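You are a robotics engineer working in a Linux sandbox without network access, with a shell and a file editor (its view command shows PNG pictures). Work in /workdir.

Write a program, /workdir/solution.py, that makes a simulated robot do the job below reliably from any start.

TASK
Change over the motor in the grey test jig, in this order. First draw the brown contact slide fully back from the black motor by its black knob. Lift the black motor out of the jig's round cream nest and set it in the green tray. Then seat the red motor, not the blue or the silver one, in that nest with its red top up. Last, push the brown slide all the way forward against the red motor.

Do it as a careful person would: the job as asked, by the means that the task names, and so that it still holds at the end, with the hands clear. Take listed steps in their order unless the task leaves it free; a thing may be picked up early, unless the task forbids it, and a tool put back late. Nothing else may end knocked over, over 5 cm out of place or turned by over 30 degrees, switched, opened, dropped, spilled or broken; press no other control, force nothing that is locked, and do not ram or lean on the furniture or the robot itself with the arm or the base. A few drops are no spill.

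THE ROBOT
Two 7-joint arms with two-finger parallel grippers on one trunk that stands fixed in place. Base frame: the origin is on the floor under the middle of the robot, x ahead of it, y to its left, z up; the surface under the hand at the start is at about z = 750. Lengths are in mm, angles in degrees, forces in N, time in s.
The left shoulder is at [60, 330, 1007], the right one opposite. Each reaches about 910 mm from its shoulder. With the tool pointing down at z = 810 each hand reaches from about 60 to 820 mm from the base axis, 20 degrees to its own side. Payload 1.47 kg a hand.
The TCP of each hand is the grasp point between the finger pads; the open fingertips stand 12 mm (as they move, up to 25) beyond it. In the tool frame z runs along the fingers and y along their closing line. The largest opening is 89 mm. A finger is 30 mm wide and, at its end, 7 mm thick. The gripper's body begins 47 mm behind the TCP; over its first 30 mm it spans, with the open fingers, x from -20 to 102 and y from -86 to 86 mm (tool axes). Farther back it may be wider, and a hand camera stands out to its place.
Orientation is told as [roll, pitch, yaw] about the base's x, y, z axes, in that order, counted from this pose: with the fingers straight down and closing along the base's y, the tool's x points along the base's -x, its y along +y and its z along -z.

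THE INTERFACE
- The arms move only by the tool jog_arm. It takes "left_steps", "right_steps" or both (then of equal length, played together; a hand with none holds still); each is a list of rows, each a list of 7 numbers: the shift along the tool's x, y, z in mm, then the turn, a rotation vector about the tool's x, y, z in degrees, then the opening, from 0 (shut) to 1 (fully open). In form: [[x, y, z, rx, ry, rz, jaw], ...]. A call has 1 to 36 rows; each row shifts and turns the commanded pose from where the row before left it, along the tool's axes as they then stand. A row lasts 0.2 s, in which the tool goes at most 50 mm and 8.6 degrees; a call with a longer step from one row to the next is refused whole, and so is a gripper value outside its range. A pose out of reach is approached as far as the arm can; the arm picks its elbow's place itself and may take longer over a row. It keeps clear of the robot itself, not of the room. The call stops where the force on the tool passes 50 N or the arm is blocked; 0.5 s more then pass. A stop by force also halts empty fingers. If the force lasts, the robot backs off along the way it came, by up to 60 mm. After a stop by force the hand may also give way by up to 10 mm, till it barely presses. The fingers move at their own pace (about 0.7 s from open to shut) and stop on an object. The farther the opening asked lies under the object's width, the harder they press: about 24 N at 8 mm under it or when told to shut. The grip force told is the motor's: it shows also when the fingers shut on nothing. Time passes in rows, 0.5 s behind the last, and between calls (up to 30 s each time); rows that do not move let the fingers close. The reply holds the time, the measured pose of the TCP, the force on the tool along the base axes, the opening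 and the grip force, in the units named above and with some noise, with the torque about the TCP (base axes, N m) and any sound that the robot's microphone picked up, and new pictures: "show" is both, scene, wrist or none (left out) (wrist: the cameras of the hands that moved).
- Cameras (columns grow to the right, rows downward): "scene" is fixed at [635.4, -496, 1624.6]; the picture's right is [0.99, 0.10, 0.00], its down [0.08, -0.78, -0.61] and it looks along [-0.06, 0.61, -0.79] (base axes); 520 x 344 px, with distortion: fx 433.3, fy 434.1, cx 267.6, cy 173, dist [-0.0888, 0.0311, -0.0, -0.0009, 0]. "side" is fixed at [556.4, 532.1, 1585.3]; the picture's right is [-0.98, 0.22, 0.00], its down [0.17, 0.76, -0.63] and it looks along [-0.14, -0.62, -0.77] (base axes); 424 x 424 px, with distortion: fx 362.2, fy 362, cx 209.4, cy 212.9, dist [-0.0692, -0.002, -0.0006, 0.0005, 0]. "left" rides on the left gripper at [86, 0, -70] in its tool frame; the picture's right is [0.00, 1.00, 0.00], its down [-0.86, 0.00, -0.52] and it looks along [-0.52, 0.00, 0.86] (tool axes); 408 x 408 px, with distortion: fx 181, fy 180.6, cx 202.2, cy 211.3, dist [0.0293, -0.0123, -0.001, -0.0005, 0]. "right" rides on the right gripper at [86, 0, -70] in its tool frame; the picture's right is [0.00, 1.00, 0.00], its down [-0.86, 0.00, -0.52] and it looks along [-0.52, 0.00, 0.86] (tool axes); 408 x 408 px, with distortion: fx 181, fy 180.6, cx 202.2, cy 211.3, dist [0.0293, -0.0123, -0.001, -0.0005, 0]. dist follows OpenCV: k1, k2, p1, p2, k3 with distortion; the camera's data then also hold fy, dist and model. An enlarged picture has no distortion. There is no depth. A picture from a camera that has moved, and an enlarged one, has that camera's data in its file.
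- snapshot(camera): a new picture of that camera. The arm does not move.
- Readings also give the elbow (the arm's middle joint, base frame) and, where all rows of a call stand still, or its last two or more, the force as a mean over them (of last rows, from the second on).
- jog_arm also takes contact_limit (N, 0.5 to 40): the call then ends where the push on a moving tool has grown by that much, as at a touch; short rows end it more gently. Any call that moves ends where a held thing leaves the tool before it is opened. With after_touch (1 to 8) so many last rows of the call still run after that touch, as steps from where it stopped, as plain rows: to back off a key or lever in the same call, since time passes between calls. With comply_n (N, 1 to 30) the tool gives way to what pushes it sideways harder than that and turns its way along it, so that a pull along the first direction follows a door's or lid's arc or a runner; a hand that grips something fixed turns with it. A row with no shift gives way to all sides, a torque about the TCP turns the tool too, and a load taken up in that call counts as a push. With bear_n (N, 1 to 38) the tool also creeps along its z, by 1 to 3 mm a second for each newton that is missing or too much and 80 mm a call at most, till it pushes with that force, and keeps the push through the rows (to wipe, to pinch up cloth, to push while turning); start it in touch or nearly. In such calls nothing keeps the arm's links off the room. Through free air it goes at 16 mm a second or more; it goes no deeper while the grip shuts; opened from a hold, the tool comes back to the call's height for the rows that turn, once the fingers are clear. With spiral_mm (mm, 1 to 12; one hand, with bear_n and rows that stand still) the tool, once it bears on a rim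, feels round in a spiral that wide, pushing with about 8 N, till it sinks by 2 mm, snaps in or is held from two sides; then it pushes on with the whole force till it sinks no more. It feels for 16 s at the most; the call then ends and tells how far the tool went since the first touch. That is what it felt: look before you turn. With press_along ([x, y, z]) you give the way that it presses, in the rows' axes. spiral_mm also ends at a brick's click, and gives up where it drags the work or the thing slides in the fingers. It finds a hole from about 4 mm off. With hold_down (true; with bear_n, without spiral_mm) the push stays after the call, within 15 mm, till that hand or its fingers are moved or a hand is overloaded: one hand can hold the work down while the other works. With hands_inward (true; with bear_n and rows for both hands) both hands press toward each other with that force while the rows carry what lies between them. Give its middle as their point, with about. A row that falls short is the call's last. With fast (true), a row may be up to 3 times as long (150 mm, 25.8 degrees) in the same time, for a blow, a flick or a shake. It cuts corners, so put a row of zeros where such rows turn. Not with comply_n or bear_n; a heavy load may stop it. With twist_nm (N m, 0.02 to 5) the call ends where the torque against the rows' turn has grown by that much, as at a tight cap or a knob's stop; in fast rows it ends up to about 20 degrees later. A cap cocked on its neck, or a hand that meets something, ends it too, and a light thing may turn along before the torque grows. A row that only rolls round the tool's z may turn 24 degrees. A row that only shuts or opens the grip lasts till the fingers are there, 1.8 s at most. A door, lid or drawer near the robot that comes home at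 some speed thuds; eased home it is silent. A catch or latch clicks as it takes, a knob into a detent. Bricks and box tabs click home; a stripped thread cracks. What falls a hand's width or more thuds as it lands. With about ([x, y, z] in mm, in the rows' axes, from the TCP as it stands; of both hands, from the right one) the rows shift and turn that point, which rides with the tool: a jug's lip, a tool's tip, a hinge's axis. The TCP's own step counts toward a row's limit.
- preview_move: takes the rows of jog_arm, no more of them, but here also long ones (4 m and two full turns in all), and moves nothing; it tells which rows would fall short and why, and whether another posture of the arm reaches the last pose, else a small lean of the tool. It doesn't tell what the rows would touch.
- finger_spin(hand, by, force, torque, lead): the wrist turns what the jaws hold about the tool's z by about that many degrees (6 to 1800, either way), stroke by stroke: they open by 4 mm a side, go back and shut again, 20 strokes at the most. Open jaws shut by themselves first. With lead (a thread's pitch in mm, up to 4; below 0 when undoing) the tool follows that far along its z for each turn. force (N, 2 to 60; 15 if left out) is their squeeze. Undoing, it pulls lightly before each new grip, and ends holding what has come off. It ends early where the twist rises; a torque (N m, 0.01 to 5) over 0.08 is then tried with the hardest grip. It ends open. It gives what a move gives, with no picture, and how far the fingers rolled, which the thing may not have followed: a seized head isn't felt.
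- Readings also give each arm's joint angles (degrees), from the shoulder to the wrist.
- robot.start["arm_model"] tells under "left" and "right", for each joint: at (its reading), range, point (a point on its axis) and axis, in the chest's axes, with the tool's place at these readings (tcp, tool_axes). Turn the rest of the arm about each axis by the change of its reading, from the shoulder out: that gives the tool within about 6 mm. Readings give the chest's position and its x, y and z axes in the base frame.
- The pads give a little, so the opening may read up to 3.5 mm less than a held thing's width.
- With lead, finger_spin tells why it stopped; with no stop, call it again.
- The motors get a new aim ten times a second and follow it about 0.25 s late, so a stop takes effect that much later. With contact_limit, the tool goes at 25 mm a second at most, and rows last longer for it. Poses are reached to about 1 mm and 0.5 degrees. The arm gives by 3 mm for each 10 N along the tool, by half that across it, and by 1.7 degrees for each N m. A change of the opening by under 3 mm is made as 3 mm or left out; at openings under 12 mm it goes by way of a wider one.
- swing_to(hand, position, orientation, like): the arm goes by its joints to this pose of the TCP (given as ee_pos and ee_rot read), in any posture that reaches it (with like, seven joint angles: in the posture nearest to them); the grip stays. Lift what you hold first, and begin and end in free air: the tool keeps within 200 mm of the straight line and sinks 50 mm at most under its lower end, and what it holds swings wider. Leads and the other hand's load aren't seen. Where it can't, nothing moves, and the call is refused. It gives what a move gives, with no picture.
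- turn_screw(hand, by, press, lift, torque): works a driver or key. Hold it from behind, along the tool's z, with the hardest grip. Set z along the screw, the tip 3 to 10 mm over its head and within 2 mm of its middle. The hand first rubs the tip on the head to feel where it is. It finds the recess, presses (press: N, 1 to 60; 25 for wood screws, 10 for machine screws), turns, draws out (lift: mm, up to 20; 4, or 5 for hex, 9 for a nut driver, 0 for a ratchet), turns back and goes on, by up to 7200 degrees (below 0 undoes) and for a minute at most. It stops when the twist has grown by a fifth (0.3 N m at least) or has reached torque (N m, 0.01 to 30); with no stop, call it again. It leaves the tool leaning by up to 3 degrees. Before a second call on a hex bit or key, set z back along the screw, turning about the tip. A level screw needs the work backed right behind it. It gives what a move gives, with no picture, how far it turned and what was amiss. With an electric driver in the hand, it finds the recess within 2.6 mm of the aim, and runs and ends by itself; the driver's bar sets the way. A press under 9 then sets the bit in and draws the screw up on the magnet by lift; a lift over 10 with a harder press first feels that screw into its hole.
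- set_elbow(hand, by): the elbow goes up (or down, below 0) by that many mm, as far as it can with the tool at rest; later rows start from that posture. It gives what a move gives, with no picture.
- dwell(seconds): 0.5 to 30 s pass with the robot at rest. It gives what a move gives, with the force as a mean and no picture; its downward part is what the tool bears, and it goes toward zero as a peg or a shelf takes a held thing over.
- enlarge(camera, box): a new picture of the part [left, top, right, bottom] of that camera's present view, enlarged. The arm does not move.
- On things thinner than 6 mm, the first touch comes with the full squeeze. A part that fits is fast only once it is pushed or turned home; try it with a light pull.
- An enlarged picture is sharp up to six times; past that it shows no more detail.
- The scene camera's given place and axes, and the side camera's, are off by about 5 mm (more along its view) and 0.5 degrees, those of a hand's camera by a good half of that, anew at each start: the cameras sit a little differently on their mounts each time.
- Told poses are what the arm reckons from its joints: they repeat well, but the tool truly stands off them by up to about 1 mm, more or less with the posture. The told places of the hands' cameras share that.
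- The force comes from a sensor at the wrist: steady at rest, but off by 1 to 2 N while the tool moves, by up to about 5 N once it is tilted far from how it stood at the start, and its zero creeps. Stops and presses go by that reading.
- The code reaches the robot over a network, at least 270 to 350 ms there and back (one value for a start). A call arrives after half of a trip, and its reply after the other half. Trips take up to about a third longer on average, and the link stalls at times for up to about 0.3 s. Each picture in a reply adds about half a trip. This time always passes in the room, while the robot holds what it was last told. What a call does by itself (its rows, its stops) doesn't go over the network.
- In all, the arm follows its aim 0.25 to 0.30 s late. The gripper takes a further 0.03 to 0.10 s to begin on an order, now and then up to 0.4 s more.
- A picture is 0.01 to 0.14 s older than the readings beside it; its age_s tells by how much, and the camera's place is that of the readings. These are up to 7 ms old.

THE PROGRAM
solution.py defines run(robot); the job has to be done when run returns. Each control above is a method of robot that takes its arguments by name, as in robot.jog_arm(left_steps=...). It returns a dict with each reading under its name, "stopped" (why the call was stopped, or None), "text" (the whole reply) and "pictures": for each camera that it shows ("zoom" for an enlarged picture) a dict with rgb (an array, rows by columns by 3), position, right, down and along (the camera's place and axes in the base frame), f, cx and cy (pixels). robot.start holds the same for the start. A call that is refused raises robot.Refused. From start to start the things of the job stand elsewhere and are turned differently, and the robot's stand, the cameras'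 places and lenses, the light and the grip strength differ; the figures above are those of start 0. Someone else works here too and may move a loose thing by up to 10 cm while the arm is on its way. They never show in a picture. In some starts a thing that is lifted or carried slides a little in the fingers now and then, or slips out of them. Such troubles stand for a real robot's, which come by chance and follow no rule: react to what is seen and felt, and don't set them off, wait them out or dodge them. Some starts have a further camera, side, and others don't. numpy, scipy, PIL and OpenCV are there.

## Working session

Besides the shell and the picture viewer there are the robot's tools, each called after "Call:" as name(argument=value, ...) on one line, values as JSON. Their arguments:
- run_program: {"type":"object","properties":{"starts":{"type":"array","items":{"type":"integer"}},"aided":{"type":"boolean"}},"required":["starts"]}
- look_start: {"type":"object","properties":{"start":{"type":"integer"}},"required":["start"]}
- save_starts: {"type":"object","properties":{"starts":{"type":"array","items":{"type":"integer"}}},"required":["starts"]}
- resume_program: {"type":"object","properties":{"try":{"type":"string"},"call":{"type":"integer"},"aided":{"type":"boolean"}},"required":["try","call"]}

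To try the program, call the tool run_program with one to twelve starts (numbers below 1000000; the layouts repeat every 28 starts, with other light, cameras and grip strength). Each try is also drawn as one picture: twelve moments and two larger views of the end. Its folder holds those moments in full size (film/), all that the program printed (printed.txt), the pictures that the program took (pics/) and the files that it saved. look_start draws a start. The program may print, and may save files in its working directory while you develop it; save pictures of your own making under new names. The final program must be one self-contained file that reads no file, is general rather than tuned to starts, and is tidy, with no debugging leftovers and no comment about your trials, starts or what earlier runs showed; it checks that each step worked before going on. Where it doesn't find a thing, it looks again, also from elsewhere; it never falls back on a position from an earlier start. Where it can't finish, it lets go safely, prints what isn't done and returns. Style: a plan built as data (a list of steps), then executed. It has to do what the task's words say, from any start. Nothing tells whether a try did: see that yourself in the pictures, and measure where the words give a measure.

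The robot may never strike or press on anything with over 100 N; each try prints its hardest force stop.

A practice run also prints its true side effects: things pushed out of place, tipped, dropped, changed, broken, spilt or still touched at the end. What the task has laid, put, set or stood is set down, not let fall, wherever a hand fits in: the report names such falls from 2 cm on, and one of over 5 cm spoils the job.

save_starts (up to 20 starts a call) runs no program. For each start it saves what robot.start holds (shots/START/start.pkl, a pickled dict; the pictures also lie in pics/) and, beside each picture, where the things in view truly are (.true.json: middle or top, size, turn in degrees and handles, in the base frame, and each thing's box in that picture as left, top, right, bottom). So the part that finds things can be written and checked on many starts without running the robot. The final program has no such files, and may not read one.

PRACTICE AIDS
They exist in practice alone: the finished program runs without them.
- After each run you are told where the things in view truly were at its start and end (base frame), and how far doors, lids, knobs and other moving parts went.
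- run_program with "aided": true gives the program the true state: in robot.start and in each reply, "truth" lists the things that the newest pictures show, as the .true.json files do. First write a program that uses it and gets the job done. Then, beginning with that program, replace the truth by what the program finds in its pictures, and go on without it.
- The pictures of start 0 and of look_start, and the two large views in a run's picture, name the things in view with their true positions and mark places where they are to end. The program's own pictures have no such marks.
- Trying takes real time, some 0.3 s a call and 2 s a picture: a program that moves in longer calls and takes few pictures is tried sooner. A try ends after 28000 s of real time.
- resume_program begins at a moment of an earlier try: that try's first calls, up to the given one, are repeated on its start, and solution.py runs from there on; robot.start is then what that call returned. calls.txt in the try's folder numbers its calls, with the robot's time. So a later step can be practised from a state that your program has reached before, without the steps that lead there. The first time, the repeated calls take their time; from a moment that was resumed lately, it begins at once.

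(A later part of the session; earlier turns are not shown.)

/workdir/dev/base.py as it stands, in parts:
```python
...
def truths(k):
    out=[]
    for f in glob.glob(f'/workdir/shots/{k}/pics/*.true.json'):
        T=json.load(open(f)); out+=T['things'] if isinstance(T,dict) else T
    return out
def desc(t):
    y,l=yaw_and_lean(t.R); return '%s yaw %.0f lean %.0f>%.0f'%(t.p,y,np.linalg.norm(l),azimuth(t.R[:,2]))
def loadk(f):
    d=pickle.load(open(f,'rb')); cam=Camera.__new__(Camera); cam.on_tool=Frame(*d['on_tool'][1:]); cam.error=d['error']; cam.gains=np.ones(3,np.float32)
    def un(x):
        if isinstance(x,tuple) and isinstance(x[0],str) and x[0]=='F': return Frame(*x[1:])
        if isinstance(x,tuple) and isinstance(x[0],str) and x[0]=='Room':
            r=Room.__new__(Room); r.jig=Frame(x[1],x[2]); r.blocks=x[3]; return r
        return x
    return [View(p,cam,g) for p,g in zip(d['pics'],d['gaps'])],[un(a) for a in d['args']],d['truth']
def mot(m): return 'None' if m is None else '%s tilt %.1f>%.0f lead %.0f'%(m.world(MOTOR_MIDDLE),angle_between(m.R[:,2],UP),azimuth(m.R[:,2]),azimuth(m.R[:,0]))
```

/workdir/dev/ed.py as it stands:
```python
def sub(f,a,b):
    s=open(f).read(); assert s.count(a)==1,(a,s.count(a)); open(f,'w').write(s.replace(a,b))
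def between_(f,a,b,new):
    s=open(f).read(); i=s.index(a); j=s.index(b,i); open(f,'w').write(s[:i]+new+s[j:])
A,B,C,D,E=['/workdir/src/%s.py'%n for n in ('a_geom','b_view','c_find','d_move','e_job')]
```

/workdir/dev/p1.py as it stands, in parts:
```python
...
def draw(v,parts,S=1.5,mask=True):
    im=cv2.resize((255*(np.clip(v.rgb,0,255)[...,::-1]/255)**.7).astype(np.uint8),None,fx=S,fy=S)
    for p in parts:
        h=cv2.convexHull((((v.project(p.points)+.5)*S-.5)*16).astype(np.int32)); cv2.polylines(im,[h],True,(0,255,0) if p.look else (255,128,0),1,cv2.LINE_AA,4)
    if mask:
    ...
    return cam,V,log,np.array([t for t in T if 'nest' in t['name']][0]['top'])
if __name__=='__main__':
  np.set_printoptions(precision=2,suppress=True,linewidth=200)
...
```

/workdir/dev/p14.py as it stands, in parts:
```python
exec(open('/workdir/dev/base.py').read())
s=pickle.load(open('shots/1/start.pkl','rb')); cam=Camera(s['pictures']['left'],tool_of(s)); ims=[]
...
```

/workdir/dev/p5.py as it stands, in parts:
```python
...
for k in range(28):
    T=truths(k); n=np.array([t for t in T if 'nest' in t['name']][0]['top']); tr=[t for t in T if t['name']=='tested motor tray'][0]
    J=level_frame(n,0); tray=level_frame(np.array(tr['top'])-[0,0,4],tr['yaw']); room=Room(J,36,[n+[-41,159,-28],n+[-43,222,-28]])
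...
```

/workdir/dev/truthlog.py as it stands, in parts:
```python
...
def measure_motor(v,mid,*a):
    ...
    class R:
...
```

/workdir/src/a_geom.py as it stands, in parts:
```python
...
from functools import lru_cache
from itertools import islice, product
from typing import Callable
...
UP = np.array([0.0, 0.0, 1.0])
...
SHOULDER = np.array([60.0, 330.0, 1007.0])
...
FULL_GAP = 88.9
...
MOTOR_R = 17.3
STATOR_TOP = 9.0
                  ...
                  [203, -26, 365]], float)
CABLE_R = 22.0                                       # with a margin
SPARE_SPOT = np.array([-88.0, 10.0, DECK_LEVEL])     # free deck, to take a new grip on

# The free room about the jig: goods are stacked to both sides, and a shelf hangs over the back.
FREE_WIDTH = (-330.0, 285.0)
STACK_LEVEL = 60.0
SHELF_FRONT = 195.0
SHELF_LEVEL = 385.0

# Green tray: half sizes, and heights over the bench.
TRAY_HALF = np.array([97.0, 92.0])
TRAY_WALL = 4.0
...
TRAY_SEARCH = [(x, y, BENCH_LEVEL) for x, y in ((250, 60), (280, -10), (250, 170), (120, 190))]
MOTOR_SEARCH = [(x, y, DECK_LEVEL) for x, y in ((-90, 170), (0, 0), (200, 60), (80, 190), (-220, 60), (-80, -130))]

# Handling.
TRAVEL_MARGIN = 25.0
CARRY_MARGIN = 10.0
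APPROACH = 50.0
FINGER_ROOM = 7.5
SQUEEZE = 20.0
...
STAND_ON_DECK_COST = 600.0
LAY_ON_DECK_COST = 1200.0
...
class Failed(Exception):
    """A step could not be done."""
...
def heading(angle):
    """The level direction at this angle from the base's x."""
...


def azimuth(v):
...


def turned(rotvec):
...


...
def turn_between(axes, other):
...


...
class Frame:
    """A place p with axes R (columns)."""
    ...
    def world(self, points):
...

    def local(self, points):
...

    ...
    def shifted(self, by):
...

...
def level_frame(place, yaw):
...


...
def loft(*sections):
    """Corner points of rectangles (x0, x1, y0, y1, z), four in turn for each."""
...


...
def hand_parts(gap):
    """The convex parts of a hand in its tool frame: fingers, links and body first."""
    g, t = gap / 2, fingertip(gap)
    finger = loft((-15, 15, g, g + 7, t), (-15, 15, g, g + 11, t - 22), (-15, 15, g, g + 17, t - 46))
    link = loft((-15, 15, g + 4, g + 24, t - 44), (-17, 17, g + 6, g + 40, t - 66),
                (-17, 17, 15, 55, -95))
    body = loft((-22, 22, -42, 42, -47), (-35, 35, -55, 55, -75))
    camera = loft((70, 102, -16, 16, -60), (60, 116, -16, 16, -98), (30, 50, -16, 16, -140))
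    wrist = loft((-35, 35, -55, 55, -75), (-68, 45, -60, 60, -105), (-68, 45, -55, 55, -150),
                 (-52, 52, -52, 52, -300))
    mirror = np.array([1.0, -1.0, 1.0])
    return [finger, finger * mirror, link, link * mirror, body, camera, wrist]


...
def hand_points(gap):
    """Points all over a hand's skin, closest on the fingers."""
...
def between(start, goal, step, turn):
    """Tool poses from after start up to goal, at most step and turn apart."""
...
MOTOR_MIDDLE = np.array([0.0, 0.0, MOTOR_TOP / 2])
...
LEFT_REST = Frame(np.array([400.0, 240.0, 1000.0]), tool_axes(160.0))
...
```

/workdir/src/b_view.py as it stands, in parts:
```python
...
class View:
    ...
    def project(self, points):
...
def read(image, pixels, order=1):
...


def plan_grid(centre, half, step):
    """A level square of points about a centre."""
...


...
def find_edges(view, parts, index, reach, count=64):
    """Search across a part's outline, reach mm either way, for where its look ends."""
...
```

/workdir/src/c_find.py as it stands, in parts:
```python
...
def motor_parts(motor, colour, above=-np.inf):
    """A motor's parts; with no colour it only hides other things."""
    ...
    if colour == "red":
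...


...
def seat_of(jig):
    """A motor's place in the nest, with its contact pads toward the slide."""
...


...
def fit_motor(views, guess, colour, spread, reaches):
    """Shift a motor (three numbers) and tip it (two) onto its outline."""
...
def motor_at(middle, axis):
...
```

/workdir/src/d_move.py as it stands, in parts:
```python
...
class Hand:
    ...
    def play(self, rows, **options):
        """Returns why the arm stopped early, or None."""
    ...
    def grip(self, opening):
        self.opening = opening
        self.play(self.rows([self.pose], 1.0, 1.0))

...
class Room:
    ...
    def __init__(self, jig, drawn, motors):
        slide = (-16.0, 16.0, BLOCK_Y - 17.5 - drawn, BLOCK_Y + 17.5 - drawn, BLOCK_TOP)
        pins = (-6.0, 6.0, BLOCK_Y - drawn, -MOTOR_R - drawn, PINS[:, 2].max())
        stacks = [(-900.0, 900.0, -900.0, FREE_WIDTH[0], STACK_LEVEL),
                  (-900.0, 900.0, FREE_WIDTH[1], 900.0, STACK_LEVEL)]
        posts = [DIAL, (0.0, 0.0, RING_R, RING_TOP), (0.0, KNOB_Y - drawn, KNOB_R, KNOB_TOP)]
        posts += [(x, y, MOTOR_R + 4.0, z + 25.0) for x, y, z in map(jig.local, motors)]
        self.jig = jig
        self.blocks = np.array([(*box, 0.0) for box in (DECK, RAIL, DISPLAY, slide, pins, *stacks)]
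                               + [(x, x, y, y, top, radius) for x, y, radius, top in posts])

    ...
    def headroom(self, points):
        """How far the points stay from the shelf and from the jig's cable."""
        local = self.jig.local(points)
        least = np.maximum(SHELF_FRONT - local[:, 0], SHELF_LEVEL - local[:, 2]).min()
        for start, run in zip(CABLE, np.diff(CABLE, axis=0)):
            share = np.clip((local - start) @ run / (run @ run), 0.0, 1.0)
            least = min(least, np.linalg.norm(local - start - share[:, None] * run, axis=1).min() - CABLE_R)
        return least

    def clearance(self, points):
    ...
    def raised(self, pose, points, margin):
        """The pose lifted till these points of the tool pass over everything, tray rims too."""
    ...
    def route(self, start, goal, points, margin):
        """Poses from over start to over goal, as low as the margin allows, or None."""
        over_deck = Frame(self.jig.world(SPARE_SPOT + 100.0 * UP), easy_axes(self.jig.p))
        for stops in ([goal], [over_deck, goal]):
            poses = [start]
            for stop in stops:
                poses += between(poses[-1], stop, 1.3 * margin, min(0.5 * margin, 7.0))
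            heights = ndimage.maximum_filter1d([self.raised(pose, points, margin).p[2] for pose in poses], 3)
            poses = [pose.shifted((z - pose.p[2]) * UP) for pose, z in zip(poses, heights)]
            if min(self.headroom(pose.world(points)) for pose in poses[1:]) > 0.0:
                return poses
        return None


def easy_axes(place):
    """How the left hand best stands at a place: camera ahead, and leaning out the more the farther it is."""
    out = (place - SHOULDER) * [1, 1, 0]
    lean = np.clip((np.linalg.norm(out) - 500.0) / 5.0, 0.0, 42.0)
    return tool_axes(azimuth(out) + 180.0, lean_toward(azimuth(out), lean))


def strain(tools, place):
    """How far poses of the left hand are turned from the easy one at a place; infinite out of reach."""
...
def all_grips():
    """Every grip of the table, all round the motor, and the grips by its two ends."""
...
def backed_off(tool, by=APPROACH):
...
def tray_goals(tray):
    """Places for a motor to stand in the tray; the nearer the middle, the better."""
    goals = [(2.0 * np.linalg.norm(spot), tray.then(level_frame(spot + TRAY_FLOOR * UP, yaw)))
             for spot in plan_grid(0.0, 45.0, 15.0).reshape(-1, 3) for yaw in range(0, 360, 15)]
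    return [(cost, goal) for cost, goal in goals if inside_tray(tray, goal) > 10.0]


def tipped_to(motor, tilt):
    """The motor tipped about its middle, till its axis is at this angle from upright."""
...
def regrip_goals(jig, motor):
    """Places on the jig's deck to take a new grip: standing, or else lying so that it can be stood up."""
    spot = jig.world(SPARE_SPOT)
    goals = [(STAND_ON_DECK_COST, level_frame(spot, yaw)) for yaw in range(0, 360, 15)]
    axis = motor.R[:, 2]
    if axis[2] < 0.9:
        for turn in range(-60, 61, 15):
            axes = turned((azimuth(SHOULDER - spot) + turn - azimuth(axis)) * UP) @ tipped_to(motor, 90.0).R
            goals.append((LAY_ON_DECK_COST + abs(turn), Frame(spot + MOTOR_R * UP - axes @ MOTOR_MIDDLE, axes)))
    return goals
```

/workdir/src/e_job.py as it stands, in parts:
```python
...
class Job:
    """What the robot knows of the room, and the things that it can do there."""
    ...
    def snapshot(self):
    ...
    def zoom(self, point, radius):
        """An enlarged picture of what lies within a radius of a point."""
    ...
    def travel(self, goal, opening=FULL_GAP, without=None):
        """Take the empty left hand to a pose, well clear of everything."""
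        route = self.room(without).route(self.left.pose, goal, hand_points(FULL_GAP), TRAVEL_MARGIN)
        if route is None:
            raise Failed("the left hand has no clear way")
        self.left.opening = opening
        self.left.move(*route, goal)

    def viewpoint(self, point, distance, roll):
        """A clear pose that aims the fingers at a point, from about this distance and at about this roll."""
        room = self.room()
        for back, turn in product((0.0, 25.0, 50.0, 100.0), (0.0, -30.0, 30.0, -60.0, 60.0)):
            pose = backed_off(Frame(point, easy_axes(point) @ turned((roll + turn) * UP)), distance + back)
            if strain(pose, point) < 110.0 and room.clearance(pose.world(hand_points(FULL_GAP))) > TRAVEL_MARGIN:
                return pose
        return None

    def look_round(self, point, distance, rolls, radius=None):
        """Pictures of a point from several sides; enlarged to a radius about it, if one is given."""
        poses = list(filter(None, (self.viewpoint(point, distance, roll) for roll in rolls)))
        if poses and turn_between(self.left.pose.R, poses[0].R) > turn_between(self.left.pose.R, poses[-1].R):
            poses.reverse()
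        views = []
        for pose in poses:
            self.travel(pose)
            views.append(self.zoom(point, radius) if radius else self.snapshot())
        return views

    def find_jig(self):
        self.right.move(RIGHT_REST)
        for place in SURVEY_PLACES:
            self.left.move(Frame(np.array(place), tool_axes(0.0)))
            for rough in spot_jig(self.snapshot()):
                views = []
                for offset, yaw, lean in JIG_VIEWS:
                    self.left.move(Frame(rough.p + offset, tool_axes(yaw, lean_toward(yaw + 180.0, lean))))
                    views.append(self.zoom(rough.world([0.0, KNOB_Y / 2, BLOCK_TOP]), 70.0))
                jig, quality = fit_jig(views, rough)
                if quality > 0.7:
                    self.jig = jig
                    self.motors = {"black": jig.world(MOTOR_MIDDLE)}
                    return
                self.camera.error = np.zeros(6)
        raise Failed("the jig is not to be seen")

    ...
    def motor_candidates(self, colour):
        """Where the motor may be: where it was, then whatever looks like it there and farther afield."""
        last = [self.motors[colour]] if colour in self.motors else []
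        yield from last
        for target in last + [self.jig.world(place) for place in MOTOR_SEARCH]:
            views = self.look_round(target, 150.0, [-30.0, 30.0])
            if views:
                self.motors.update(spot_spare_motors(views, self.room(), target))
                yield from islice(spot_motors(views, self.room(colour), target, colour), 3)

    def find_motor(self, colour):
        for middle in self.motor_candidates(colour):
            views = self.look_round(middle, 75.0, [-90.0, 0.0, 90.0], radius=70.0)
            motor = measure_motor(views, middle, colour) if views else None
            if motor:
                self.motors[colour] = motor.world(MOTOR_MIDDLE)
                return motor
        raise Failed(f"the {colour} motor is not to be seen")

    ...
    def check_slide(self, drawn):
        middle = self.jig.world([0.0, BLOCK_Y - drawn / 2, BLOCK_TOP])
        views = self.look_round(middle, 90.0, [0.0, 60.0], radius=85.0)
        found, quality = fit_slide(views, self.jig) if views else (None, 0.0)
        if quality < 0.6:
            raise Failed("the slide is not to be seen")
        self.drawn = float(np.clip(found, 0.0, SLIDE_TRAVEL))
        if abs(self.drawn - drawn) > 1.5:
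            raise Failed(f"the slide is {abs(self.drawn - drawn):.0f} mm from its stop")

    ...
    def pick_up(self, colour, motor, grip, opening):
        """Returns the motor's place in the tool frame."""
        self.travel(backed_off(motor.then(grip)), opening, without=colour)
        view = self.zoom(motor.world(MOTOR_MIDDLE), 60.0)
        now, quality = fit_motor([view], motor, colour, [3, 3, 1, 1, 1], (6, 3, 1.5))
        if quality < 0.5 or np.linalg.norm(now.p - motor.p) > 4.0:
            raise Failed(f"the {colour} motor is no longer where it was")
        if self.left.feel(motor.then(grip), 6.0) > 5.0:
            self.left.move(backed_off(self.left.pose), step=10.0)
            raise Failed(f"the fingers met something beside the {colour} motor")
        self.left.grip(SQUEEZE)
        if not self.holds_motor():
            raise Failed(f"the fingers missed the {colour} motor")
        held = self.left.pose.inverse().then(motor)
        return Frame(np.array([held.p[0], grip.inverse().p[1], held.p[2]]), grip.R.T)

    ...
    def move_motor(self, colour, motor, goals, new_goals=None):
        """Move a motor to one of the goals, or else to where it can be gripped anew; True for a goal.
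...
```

View /workdir/dev/m.png

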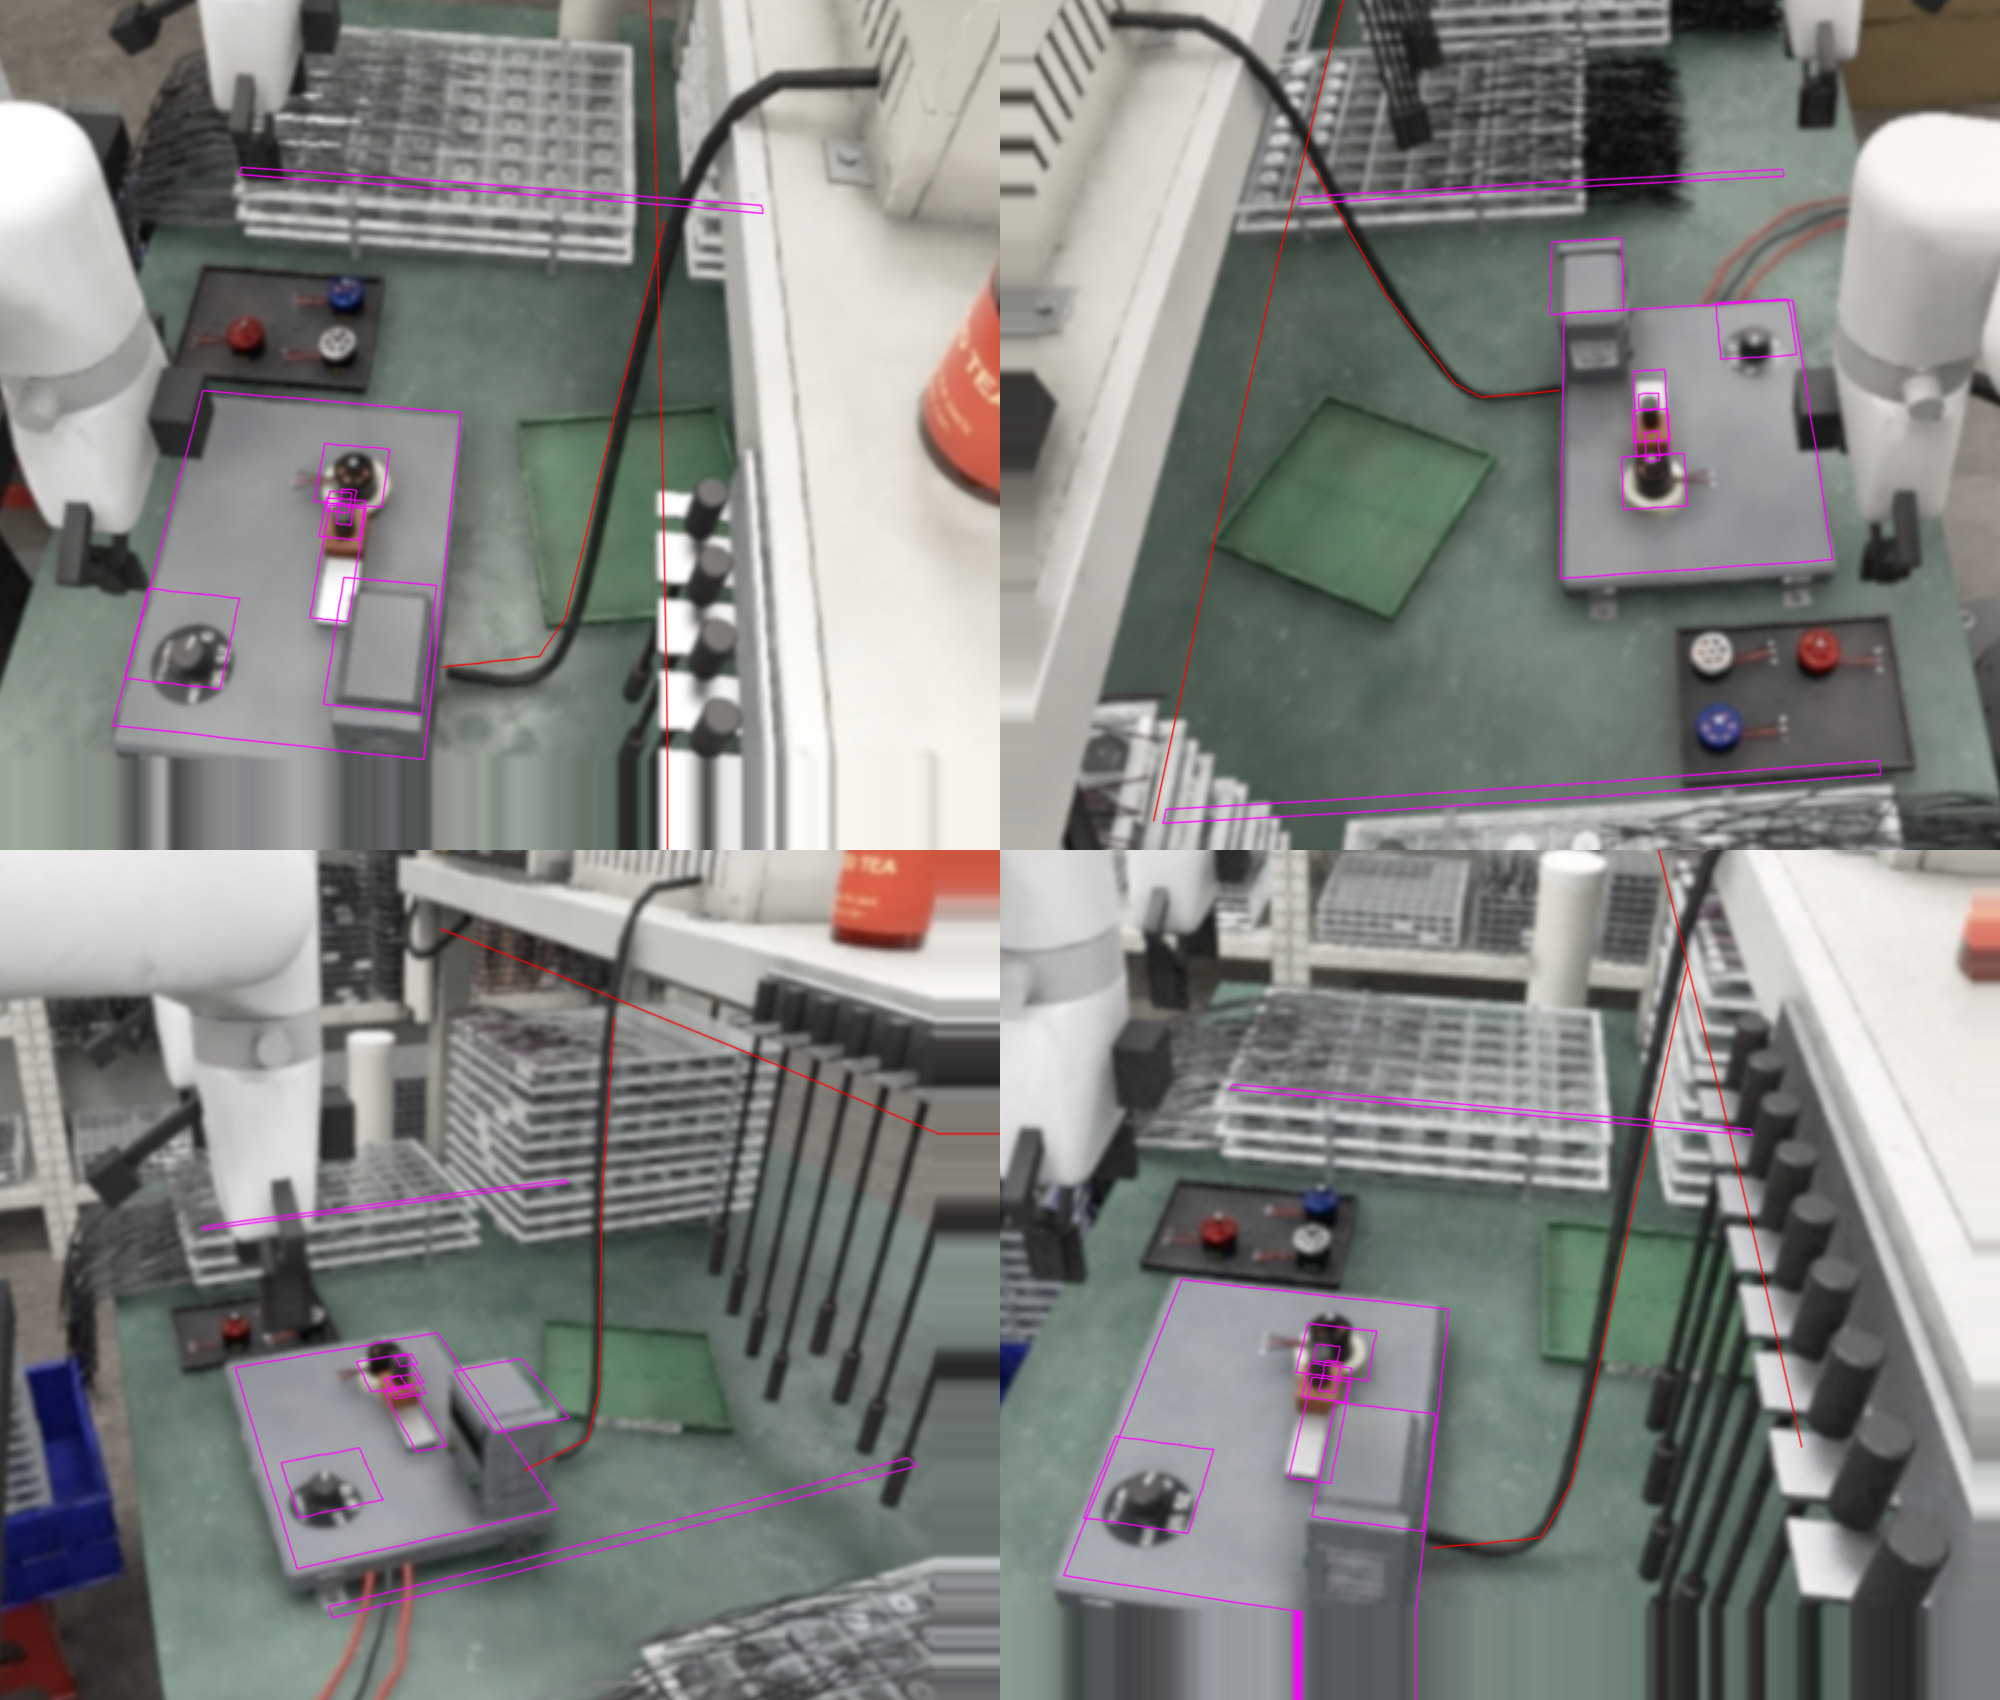

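```bash
cd /workdir && python - <<'E'
exec(open('dev/ed.py').read())
between_(A,'# The free room about the jig','SHELF_FRONT','''# The bench about the jig: goods are stacked to both sides, and a shelf with spare leads hangs over the back.
STOCK = [(-900.0, 900.0, -900.0, -330.0, 60.0), (-900.0, 900.0, 285.0, 900.0, 60.0),
         (215.0, 900.0, 285.0, 900.0, 260.0), (185.0, 900.0, -900.0, -210.0, 400.0)]
''')
sub(D,'''        stacks = [(-900.0, 900.0, -900.0, FREE_WIDTH[0], STACK_LEVEL),
                  (-900.0, 900.0, FREE_WIDTH[1], 900.0, STACK_LEVEL)]
''','')
sub(D,'*stacks','*STOCK')
between_(D,'''        over_deck = Frame''','''            poses = [start]''','''        aside = self.jig.R[:, 1]
        detours = [[], *([start.shifted(by * aside), goal.shifted(by * aside)] for by in (30.0, 80.0)),
                   [Frame(self.jig.world(SPARE_SPOT + 100.0 * UP), easy_axes(self.jig.p))]]
        allowed = min(self.headroom(self.raised(start, points, margin).world(points)) - 3.0, 0.0)
        for stops in detours:
''')
sub(D,'for stop in stops:','for stop in [*stops, goal]:')
sub(D,'for pose in poses[1:]) > 0.0:','for pose in poses) > allowed:')
between_(E,'    def viewpoint','    def find_jig','''    def viewpoint(self, point, distance, roll):
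        """A pose that aims the fingers at a point, from about this distance and at about this roll, or None."""
        room, hand = self.room(), hand_points(FULL_GAP)
        for back, turn in product((0.0, 25.0, 50.0, 100.0), (0.0, -30.0, 30.0, -60.0, 60.0)):
            pose = backed_off(Frame(point, easy_axes(point) @ turned((roll + turn) * UP)), distance + back)
            if (strain(pose, point) < 110.0 and room.clearance(pose.world(hand)) > 0.6 * TRAVEL_MARGIN
                    and room.route(self.left.pose, pose, hand, TRAVEL_MARGIN)):
                return pose
        return None

    def look_round(self, point, distance, rolls, radius=None):
        """Pictures of a point from several sides; enlarged to a radius about it, if one is given."""
        views = []
        for roll in sorted(rolls, reverse=bool(self.left.pose.R[:, 0] @ easy_axes(point)[:, 1] > 0.0)):
            pose = self.viewpoint(point, distance, roll)
            if pose:
                self.travel(pose)
                views.append(self.zoom(point, radius) if radius else self.snapshot())
        return views

''')
E
cat > dev/dry.py <<'E'
exec(open('/workdir/dev/base.py').read())
from multiprocessing import Pool
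G=all_grips()
class FH:
    def __init__(s): s.pose=LEFT_REST; s.opening=s.gap=FULL_GAP; s.least=999; s.n=0; s.reach=0
    def move(s,*goals,step=35.,turn=8.):
        for g in goals:
            for p in between(s.pose,g,step,turn):
                s.n+=1; s.least=min(s.least,s.job.room().headroom(p.world(hand_points(FULL_GAP if s.opening>60 else 50.)))+CABLE_R-5)
                if strain(p,p.p)==np.inf: s.reach+=1
            s.pose=g
    def feel(s,g,*a,**k): s.move(g if s.opening!=SQUEEZE else g.shifted(10*UP),step=10.); return 0
    def grip(s,o): s.opening=o; s.gap=max(o,35)
    def can_reach(s,*g): return True
def one(a):
    k,seed=a; rng=np.random.default_rng(seed)
    T=truths(k); n=np.array([t for t in T if 'nest' in t['name']][0]['top']); tr=[t for t in T if t['name']=='tested motor tray'][0]
    j=Job.__new__(Job); j.left=FH(); j.left.job=j; j.grips=G; j.jig=level_frame(n,0); j.drawn=36; j.in_vain=[]; j.motors={'black':n+15*UP,'blue':n+[-43,222,-28],'silver':n+[-41,159,-28]}
    tp=np.array(tr['top'])-[0,0,4]
    if seed:
        for _ in range(99):
            q=tp+heading(rng.uniform(0,360))*rng.uniform(40,100)
            if q[0]-n[0]>200 and q[1]-n[1]>-60 and q[1]-n[1]<190: tp=q; break
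    tray=level_frame(tp,tr['yaw']); out=[]
    def shot(pt=None,r=None):
        if pt is not None: out.append('%.0f'%azimuth((easy_axes(pt).T@j.left.pose.R)[:,0]))
        return 1
    j.zoom=j.snapshot=shot; globals()['fit_motor']=lambda v,m,*a:(m,1.)
    t0=time.time()
    try:
        out.append('T%d'%len(j.look_round(j.jig.world(TRAY_SEARCH[0]),170.,[0.])))
        j.look_round(n+15*UP,75.,[-90.,0.,90.],70.)
        out.append(str(j.move_motor('black',seat_of(j.jig),tray_goals(tray)))+str(tray.local(j.motors['black'])[:2].round())+desc(j.left.pose).split(']')[1])
        j.look_round(j.motors['black'],75.,[-90.,0.,90.],70.); out.append('T%d'%len(j.look_round(tray.p,170.,[0.])))
        j.look_round(j.jig.world(MOTOR_SEARCH[0]),150.,[-30.,30.]); m=level_frame(n+[-130,163,-43],174); j.look_round(m.world(MOTOR_MIDDLE),75.,[-90.,0.,90.],70.)
        out.append(str(j.move_motor('red',m,[(0,seat_of(j.jig))]))); j.travel(LEFT_REST)
    except Failed as e: out.append('FAILED '+str(e))
    return '%d %s %s | cable %.0f rows %d reach %d %.0fs'%(k,(tp-n)[:2].round(),' '.join(out),j.left.least,j.left.n,j.left.reach,time.time()-t0)
if __name__=='__main__':
    with Pool(2) as p: print('\n'.join(p.map(one,[(k,int(sys.argv[1])*(k+1)) for k in range(28)])).replace('-90 0 90','A').replace('90 0 -90','A').replace('-90 -0 90','A').replace('90 -0 -90','A'))
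E
OMP_NUM_THREADS=1 python dev/dry.py 0
```

```text
0 [240.  24.] T1 A -1 True[0. 0.] yaw 154 lean 40>-27 A T1 A 5 True | cable 39 rows 326 reach 0 3s
1 [263. -22.] T1 A 2 True[0. 0.] yaw 154 lean 40>-26 A T1 A 8 True | cable 17 rows 339 reach 0 3s
2 [227. -20.] T1 A -4 True[0. 0.] yaw 152 lean 40>-28 A T1 A 8 True | cable 22 rows 328 reach 0 2s
3 [242. 120.] T1 A 2 True[0. 0.] yaw 166 lean 40>-14 A T1 A 8 True | cable 81 rows 329 reach 0 2s
4 [270. 122.] T1 A 4 True[0. 0.] yaw 164 lean 40>-16 A T1 A 4 True | cable 80 rows 331 reach 0 3s
5 [293. 108.] T1 A -1 True[0. 0.] yaw 165 lean 40>-15 A T1 A 5 True | cable 81 rows 332 reach 0 3s
6 [281. -29.] T1 A 5 True[0. 0.] yaw 146 lean 40>-34 A T1 A 7 True | cable 18 rows 335 reach 0 3s
7 [270. 155.] T1 A -1 True[0. 0.] yaw 165 lean 40>-15 90 -0 -30 T1 A 7 True | cable 80 rows 310 reach 0 2s
8 [243.  40.] T1 A -2 True[-15.  -0.] yaw 157 lean 40>-23 A T1 A 4 True | cable 55 rows 329 reach 0 2s
9 [316.  -6.] T1 A -28 True[30. 30.] yaw 147 lean 40>-33 A T1 A 8 True | cable 21 rows 337 reach 0 2s
10 [331.  -3.] T1 A 2 True[ 15. -30.] yaw 156 lean 40>-24 A T1 A 6 True | cable 28 rows 336 reach 0 2s
11 [226. -28.] T1 A 4 True[-15.   0.] yaw 152 lean 40>-28 A T1 A 4 True | cable 18 rows 327 reach 0 2s
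12 [308.  97.] T1 A 2 True[0. 0.] yaw 162 lean 40>-18 A T1 A 8 True | cable 81 rows 335 reach 0 2s
13 [259.  55.] T1 A -2 True[  0. -15.] yaw 163 lean 40>-17 A T1 A 4 True | cable 66 rows 329 reach 0 2s
14 [292. 120.] T1 A -1 True[0. 0.] yaw 158 lean 40>-22 A T1 A 5 True | cable 17 rows 349 reach 0 2s
15 [290.  59.] T1 A 2 True[0. 0.] yaw 164 lean 40>-16 A T1 A 8 True | cable 54 rows 331 reach 0 2s
16 [250. 146.] T1 A -2 True[0. 0.] yaw 166 lean 40>-14 -60 -0 90 T1 A 4 True | cable 46 rows 340 reach 0 2s
17 [342.  24.] T1 A -4 True[0. 0.] yaw 163 lean 40>-17 -90 0 60 T1 A 12 True | cable 39 rows 325 reach 0 3s
18 [226.  -1.] T1 A -2 True[ -0. -15.] yaw 152 lean 40>-28 A T1 A 4 True | cable 24 rows 324 reach 0 2s
19 [250. 102.] T1 A 2 True[0. 0.] yaw 166 lean 40>-15 A T1 A 8 True | cable 81 rows 329 reach 0 3s
20 [225. -23.] T1 A -2 True[-0. 15.] yaw 156 lean 40>-24 A T1 A 4 True | cable 28 rows 325 reach 0 2s
21 [230.  63.] T1 A 2 True[0. 0.] yaw 154 lean 40>-26 A T1 A 8 True | cable 74 rows 327 reach 0 2s
22 [278.  75.] T1 A -1 True[0. 0.] yaw 162 lean 40>-18 A T1 A 5 True | cable 72 rows 329 reach 0 2s
23 [254. -20.] T1 A 2 True[0. 0.] yaw 150 lean 40>-30 A T1 A 8 True | cable 19 rows 329 reach 0 2s
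24 [235.  75.] T1 A 4 True[0. 0.] yaw 158 lean 40>-22 A T1 A 4 True | cable 78 rows 328 reach 0 2s
25 [252.  12.] T1 A 2 True[0. 0.] yaw 151 lean 40>-29 A T1 A 8 True | cable 25 rows 325 reach 0 2s
26 [227.  12.] T1 A 2 True[0. 0.] yaw 157 lean 40>-23 A T1 A 8 True | cable 40 rows 323 reach 0 2s
27 [299.  72.] T1 A 2 True[0. 0.] yaw 157 lean 40>-23 A T1 A 8 True | cable 64 rows 334 reach 0 3s
```

```bash
cd /workdir && python - <<'E'
exec(open('dev/ed.py').read())
sub(A,'import islice, product','import groupby, islice, product')
sub(A,'CABLE_R = 22.0','CABLE_R = 25.0')
sub(D,'''        allowed = min(self.headroom(self.raised(start, points, margin).world(points)) - 3.0, 0.0)
''','''        first, last = (self.headroom(self.raised(end, points, margin).world(points)) - 3.0 for end in (start, goal))
        allowed = min(margin / 2, first, max(last, -8.0))
''')
sub(D,'''

def easy_axes(place):''','''
    def viewpoints(self, point, distance):
        """Poses that aim the fingers at a point from about this distance: the widest clear roll of the hand."""
        def is_clear(pose):
            return strain(pose, point) < np.inf and self.clearance(pose.world(hand_points(FULL_GAP))) > VIEW_MARGIN

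        runs = [[]]
        for back in (0.0, 25.0, 50.0, 100.0):
            poses = [backed_off(Frame(point, easy_axes(point) @ turned(roll * UP)), distance + back)
                     for roll in range(-90, 91, 15)]
            runs += [list(run) for clear, run in groupby(poses, is_clear) if clear]
            if max(map(len, runs)) > len(poses) / 3:
                break
        return max(runs, key=len)


def easy_axes(place):''')
sub(A,'CARRY_MARGIN = 10.0\n','VIEW_MARGIN = 15.0\nCARRY_MARGIN = 10.0\n')
between_(E,'    def viewpoint','    def find_jig','''    def look_round(self, point, distance, count, radius=None):
        """Up to three pictures of a point from different sides; enlarged to a radius about it, if one is given."""
        poses, views = self.room().viewpoints(point, distance), []
        if not poses:
            return views
        if turn_between(self.left.pose.R, poses[0].R) > turn_between(self.left.pose.R, poses[-1].R):
            poses.reverse()
        for share in VIEW_SHARES[count]:
            self.travel(poses[round(share * (len(poses) - 1))])
            views.append(self.zoom(point, radius) if radius else self.snapshot())
        return views

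''')
sub(A,'\n# Handling.','VIEW_SHARES = {1: [0.5], 2: [0.3, 0.7], 3: [0.0, 0.5, 1.0]}  # where pictures are taken in a roll of the hand\n\n# Handling.')
for f in (E,'dev/dry.py'):
    s=open(f).read()
    for a,b in (('[0.0]','1'),('[-30.0, 30.0]','2'),('[0.0, 60.0]','2'),('[-90.0, 0.0, 90.0]','3'),('[0.]','1'),('[-30.,30.]','2'),('[-90.,0.,90.]','3')): s=s.replace(a,b)
    open(f,'w').write(s)
E
OMP_NUM_THREADS=1 python dev/dry.py 0 | awk '{split($0,a,"cable "); if (a[2]+0<35 || /FAIL/ || /T0/) print}'; for s in 1 100; do OMP_NUM_THREADS=1 python dev/dry.py $s | awk '{split($0,a,"cable "); if (a[2]+0<20 || /FAIL/ || /T0/ || /False/ || !/reach 0/) print}'; done
```

```text
1 [263. -22.] T1 A 2 True[0. 0.] yaw 154 lean 40>-26 A T1 A 8 True | cable 17 rows 329 reach 0 2s
2 [227. -20.] T1 A -4 True[0. 0.] yaw 152 lean 40>-28 0 -45 -90 T1 A 8 True | cable 28 rows 303 reach 0 2s
6 [281. -29.] T1 A 5 True[0. 0.] yaw 146 lean 40>-34 0 -15 -30 T1 A 7 True | cable 21 rows 291 reach 0 2s
10 [331.  -3.] T1 A 2 True[ 15. -30.] yaw 156 lean 40>-24 A T1 A 6 True | cable 33 rows 346 reach 0 3s
11 [226. -28.] T1 A 4 True[-15.   0.] yaw 152 lean 40>-28 -15 -45 -90 T1 A 4 True | cable 24 rows 303 reach 0 2s
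14 [292. 120.] T1 A -1 True[0. 0.] yaw 158 lean 40>-22 A T1 A 5 True | cable 20 rows 349 reach 0 2s
18 [226.  -1.] T1 A -2 True[ -0. -15.] yaw 152 lean 40>-28 -0 -45 -90 T1 A 4 True | cable 30 rows 297 reach 0 2s
20 [225. -23.] T1 A -2 True[-0. 15.] yaw 156 lean 40>-24 0 -45 -90 T1 A 4 True | cable 29 rows 298 reach 0 2s
23 [254. -20.] T1 A 2 True[0. 0.] yaw 150 lean 40>-30 -0 -45 -90 T1 A 8 True | cable 21 rows 301 reach 0 2s
20 [303. -44.] T1 A 5 False[-284.  273.] yaw 142 lean 0>0 A T1 A 4 True | cable 52 rows 316 reach 0 2s
26 [208. -44.] T1 A -4 True[-15.   0.] yaw 135 lean 40>-45 A T1 A 8 True | cable 18 rows 327 reach 0 2s
7 [248. 189.] T1 A -1 True[0. 0.] yaw 165 lean 40>-15 30 60 90 T1 A 7 True | cable -15 rows 305 reach 0 3s
13 [359.  59.] T1 A 5 False[ 178. -413.] yaw 142 lean 0>0 A T1 A 4 True | cable 80 rows 318 reach 0 2s
14 [334. 136.] T1 A -1 True[0. 0.] yaw 158 lean 40>-22 -60 15 90 T1 A 5 True | cable 14 rows 363 reach 0 3s
16 [322. 190.] T1 A 37 True[  0. -45.] yaw 174 lean 40>-7 A T1 A 4 True | cable -15 rows 371 reach 0 2s
19 [319. 114.] T1 A 2 True[15. -0.] yaw 166 lean 40>-15 -75 15 90 T1 A 8 True | cable 13 rows 349 reach 0 2s
23 [326. -36.] T1 A 21 True[45.  0.] yaw 165 lean 55>-15 -0 -45 -90 T1 A 8 True | cable 18 rows 300 reach 0 2s
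```

```bash
cd /workdir && python - <<'E'
exec(open('dev/ed.py').read())
between_(A,'STOCK = [','\n# Green tray','''LOW_STOCK = [(-900.0, 900.0, -900.0, -330.0, 60.0), (-900.0, 900.0, 285.0, 900.0, 60.0)]
KEEP_OUT = np.array([[[195, -900, 385], [900, 900, 900]], [[215, 285, -50], [900, 900, 260]],
                     [[185, -900, 100], [260, -210, 400]]], float)  # shelf, tall stack, leads: two corners each
''')
between_(A,'    wrist = loft(','    mirror =','''    wrist = loft((-35, 35, -55, 55, -75), (-42, 42, -46, 46, -150), (-50, 50, -50, 50, -300))
    plug = loft((-68, -35, -24, 24, -100), (-68, -35, -24, 24, -150))
''')
sub(A,'body, camera, wrist]','body, camera, wrist, plug]')
sub(D,'*STOCK','*LOW_STOCK')
sub(D,'''How far the points stay from the shelf and from the jig's cable.''','''How far the points stay from the jig's cable and from the other things too tall to pass over.''')
sub(D,'''np.maximum(SHELF_FRONT - local[:, 0], SHELF_LEVEL - local[:, 2]).min()''','''min(np.maximum(low - local, local - high).max(1).min() for low, high in KEEP_OUT)''')
between_(D,'        first, last = (','        for stops in detours','''        at_ends = min(self.headroom(self.raised(end, points, margin).world(points)) for end in (start, goal))
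        allowed = min(margin / 2, max(at_ends, -6.0), self.headroom(start.world(points))) - 2.0
''')
sub(D,'plan_grid(0.0, 45.0, 15.0)','plan_grid(0.0, 60.0, 15.0)')
sub(D,'''    goals = [(STAND_ON_DECK_COST, level_frame(spot, yaw)) for yaw in range(0, 360, 15)]
    axis = motor.R[:, 2]
    if axis[2] < 0.9:
        for turn in range(-60, 61, 15):
            axes = turned((azimuth(SHOULDER - spot) + turn - azimuth(axis)) * UP) @ tipped_to(motor, 90.0).R
            goals.append((LAY_ON_DECK_COST + abs(turn), Frame(spot + MOTOR_R * UP - axes @ MOTOR_MIDDLE, axes)))
''','''    goals = [(STAND_ON_DECK_COST, level_frame(spot, yaw)) for yaw in range(0, 360, 15)]
    axis = motor.R[:, 2]
    if axis[2] > 0.9:
        return goals if np.linalg.norm(motor.p - spot) > MOTOR_R else []
    for turn in range(-60, 61, 15):
        axes = turned((azimuth(SHOULDER - spot) + turn - azimuth(axis)) * UP) @ tipped_to(motor, 90.0).R
        goals.append((LAY_ON_DECK_COST + abs(turn), Frame(spot + MOTOR_R * UP - axes @ MOTOR_MIDDLE, axes)))
''')
E
for s in 0 1 100; do OMP_NUM_THREADS=1 python dev/dry.py $s | awk '{split($0,a,"cable "); if (a[2]+0<24 || /FAIL/ || /T0/ || /False/ || !/reach 0/) print}'; echo; done; for d in runs/011_start{201,300,301,302,303}; do grep -A1 "measure_motor (\|^carry" $d/trace.txt | grep TRUE | sed 's/.*TRUE//; s/\.0//g; s/  */ /g' | cut -c1-90; echo; done
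```

```text
1 [263. -22.] T1 A 2 True[0. 0.] yaw 154 lean 40>-26 A T1 A 8 True | cable 19 rows 335 reach 0 3s
6 [281. -29.] T1 A -1 True[0. 0.] yaw 154 lean 40>-26 0 -15 -30 T1 A 7 True | cable 9 rows 290 reach 0 3s
23 [254. -20.] T1 A 2 True[0. 0.] yaw 150 lean 40>-30 -0 -45 -90 T1 A 8 True | cable 23 rows 301 reach 0 3s

26 [208. -44.] T1 A -4 True[-15.   0.] yaw 135 lean 40>-45 A T1 A 8 True | cable 18 rows 327 reach 0 3s
27 [355.  -3.] T1 A 92 True[ 60. -60.] yaw 165 lean 40>-15 -30 -60 -90 T1 A 8 True | cable 18 rows 319 reach 6 3s

0 [279. -41.] T1 A 6 True[0. 0.] yaw 146 lean 40>-34 60 75 90 T1 A 5 True | cable 10 rows 317 reach 0 4s
13 [359.  59.] T1 A 5 False[ 178. -413.] yaw 142 lean 0>0 A T1 A 4 True | cable 80 rows 318 reach 0 3s

 [515, -30, 817] [0, 0, 1] err [ 0.1 -0.5 -0.3] ang 1
 held [804, 77, 794] [01, -01, 1] err [ 0.1 -0.5 -0.5] ang 0
 [805, 78, 774] [0, 0, 1] err [-0.4 -0.1 0.1] ang 1
 [385, 133, 774] [0, 0, 1] err [-0. -0.5 0.5] ang 1
 held [516, -29, 832] [-01, 01, 1] err [-0.1 -0.7 -0.1] ang 1
 [518, -30, 821] [-0.16, 0, 0.99] err [ 0.5 0.2 -0.4] ang 2
 [518, -30, 821] [-0.16, 0, 0.99] err [ 0.6 0.1 -0.4] ang 2
 held [515, -30, 833] [02, -04, 1] err [-0. -0.1 -0.2] ang 3
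 [515, -30, 817] [0, 0, 1] err [-0.2 -0.4 -0.6] ang 4

 [615, -30, 817] [0, 0, 1] err [ 0.2 -0.1 0. ] ang 1
 held [833, -37, 795] [-01, 01, 1] err [ 0.2 -0.3 -0.2] ang 1
 [833, -38, 774] [0, 0, 1] err [ 0.9 0.5 -0.1] ang 0
 [485, 133, 774] [0, 0, 1] err [-0. -0.3 0.2] ang 1
 held [615, -30, 831] [0, 0, 1] err [0. 0.6 0.1] ang 0
 [613, -31, 820] [0.2, 01, 0.98] err [ 0.8 0.4 -1.1] ang 5
 [613, -31, 820] [0.2, 01, 0.98] err [ 0.9 0.2 -1.2] ang 5
 held [614, -30, 834] [08, -02, 1] err [ 0.6 -0.1 -1.4] ang 4
 [615, -31, 817] [0, 0, 1] err [ 0.6 0.1 -1.1] ang 6

 [565, -30, 817] [0, 0, 1] err [-0.1 -0.2 -0.5] ang 1
 held [794, 36, 795] [0, 0, 1] err [ 0.2 0.6 -0.3] ang 0
 [795, 36, 774] [0, 0, 1] err [ 0. 0. -0.5] ang 1
 [435, 133, 774] [0, 0, 1] err [-0.6 -0.2 0.1] ang 0
 held [565, -29, 833] [0, 01, 1] err [-0.5 -0.2 -0.4] ang 0
 [564, -32, 820] [06, 0.2, 0.98] err [ 0.4 -0.5 -0.7] ang 5
 [564, -32, 820] [06, 0.2, 0.98] err [ 0.4 -0.3 -0.8] ang 5
 held [565, -29, 834] [07, -06, 1] err [ 0.2 0.2 -1.2] ang 5
 [565, -30, 817] [0, 0, 1] err [-0.1 -0.1 -1.1] ang 6

 [515, -30, 817] [0, 0, 1] err [-0.5 -0.8 -0.4] ang 2
 held [791, 48, 792] [-01, 0, 1] err [-0.4 -1. 2.1] ang 1
 [792, 49, 774] [0, 0, 1] err [-0.3 -0.6 0.2] ang 1
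 [385, 133, 774] [0, 0, 1] err [-1.1 -1.1 0. ] ang 0
 held [515, -30, 833] [-01, 0, 1] err [-1.4 -0.9 -1.1] ang 0
 [515, -31, 820] [-0.14, 05, 0.99] err [-0.8 -0.5 -1.1] ang 1
 [515, -31, 820] [-0.14, 05, 0.99] err [-0.7 -0.4 -1.1] ang 1
 held [515, -30, 831] [02, -02, 1] err [-0.7 -1.2 1.9] ang 1
 [515, -30, 817] [0, 0, 1] err [-0.8 -0.8 -1.1] ang 5

 [565, -30, 817] [0, 0, 1] err [ 0.1 -0.4 0.1] ang 1
 held [818, -47, 790] [-02, 01, 1] err [ 0.8 -0.3 3.9] ang 1
 [818, -47, 774] [0, 0, 1] err [-0.1 -0.5 0.7] ang 0
 [435, 133, 774] [0, 0, 1] err [-0.2 -0.4 0.3] ang 0
 held [566, -30, 832] [0, 0, 1] err [-0.6 -0.1 0.5] ang 0
 [565, -30, 820] [-09, 0.12, 0.99] err [ 0.7 -0.5 -0.6] ang 4
 [565, -30, 820] [-09, 0.12, 0.99] err [ 0.6 -0.6 -0.8] ang 3
 held [565, -30, 833] [05, -03, 1] err [-0.4 -0.1 -0.3] ang 3
 [565, -30, 817] [0, 0, 1] err [ 0.2 -0.7 -0.6] ang 6
```

```bash
cd /workdir && python - <<'E'
exec(open('dev/ed.py').read())
between_(E,'        """Take the empty left hand','    def look_round','''        """Take the empty left hand to a pose, well clear of everything, and open it that far."""
        self.left.grip(min(opening, self.left.opening))
        route = self.room(without).route(self.left.pose, goal, hand_points(self.left.opening), TRAVEL_MARGIN)
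        if route is None:
            raise Failed("the left hand has no clear way")
        self.left.move(*route, goal)
        self.left.grip(opening)

''')
sub(D,'''        self.opening = opening
        self.play(self.rows([self.pose], 1.0, 1.0))''','''        if opening != self.opening:
            self.opening = opening
            self.play(self.rows([self.pose], 1.0, 1.0))''')
sub(D,'''        for back in (0.0, 25.0, 50.0, 100.0):
            poses = [backed_off(Frame(point, easy_axes(point) @ turned(roll * UP)), distance + back)
''','''        for back, aside in product((0.0, 25.0, 50.0, 100.0), (0.0, 30.0)):
            aim = point + aside * self.jig.R[:, 1]
            poses = [backed_off(Frame(aim, easy_axes(point) @ turned(roll * UP)), distance + back)
''')
E
for s in 0 1 100; do OMP_NUM_THREADS=1 python dev/dry.py $s | awk '{split($0,a,"cable "); if (a[2]+0<24 || /FAIL/ || /T0/ || /False/ || !/reach 0/) print}'; echo; done
cat > dev/p15.py <<'E'
exec(open('/workdir/dev/base.py').read())
rows=[]
for a in sys.argv[1:]:
    f=sorted(glob.glob(f'runs/{a}/k*measure_motor*'))[-1]; V,(mid,col),T=loadk(f); m=measure_motor(V,mid,col); print(mot(m))
    m0,q=fit_motor(V,motor_at(mid,UP),col,[8,8,.3,.1,.1],(6,4,2,1.5,1.5)); print(mot(m0),q); ims=[]
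    for v in V:
        S=3.; parts=motor_parts(m0,col,m0.p[2]+STATOR_TOP); im=draw(v,parts,S,False)
        for i,c in ((0,(255,255,0)),(1,(0,255,255))):
            for p in find_edges(v,parts,i,2.5).pixels: cv2.circle(im,tuple(((p+.5)*S).astype(int)),2,c,-1)
        ims.append(cv2.getRectSubPix(im,(560,560),tuple(map(float,v.project(mid)*S))))
    rows.append(np.hstack(ims))
cv2.imwrite('dev/m.png',np.vstack(rows))
E
python dev/p15.py 011_start300 011_start303
```

```text
6 [281. -29.] T1 A -1 True[0. 0.] yaw 154 lean 40>-26 15 -45 -90 T1 A 7 True | cable 22 rows 307 reach 0 3s
11 [226. -28.] T1 A 4 True[-15.   0.] yaw 152 lean 40>-28 -15 -45 -90 T1 A 4 True | cable 19 rows 303 reach 0 3s
23 [254. -20.] T1 A 2 True[0. 0.] yaw 150 lean 40>-30 15 -45 -90 T1 A 8 True | cable 23 rows 301 reach 0 3s

26 [208. -44.] T1 A -4 True[-15.   0.] yaw 135 lean 40>-45 A T1 A 8 True | cable 18 rows 327 reach 0 3s
27 [355.  -3.] T1 A 92 True[ 60. -60.] yaw 165 lean 40>-15 -30 -60 -90 T1 A 8 True | cable 31 rows 319 reach 6 3s

0 [279. -41.] T1 A 6 True[0. 0.] yaw 146 lean 40>-34 0 -45 -90 T1 A 5 True | cable 21 rows 307 reach 0 4s
13 [359.  59.] T1 A 5 False[ 178. -413.] yaw 142 lean 0>0 A T1 A 4 True | cable 80 rows 318 reach 0 3s

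[615.9 -31.3 810.9] tilt 5.6>138 lead -180
[615.1 -30.6 811.4] tilt 0.0>147 lead 0 0.8627450980392157
[565.6 -31.  811.4] tilt 5.5>147 lead 179
[564.8 -30.5 811.9] tilt 0.0>150 lead 0 0.905940594059406
```

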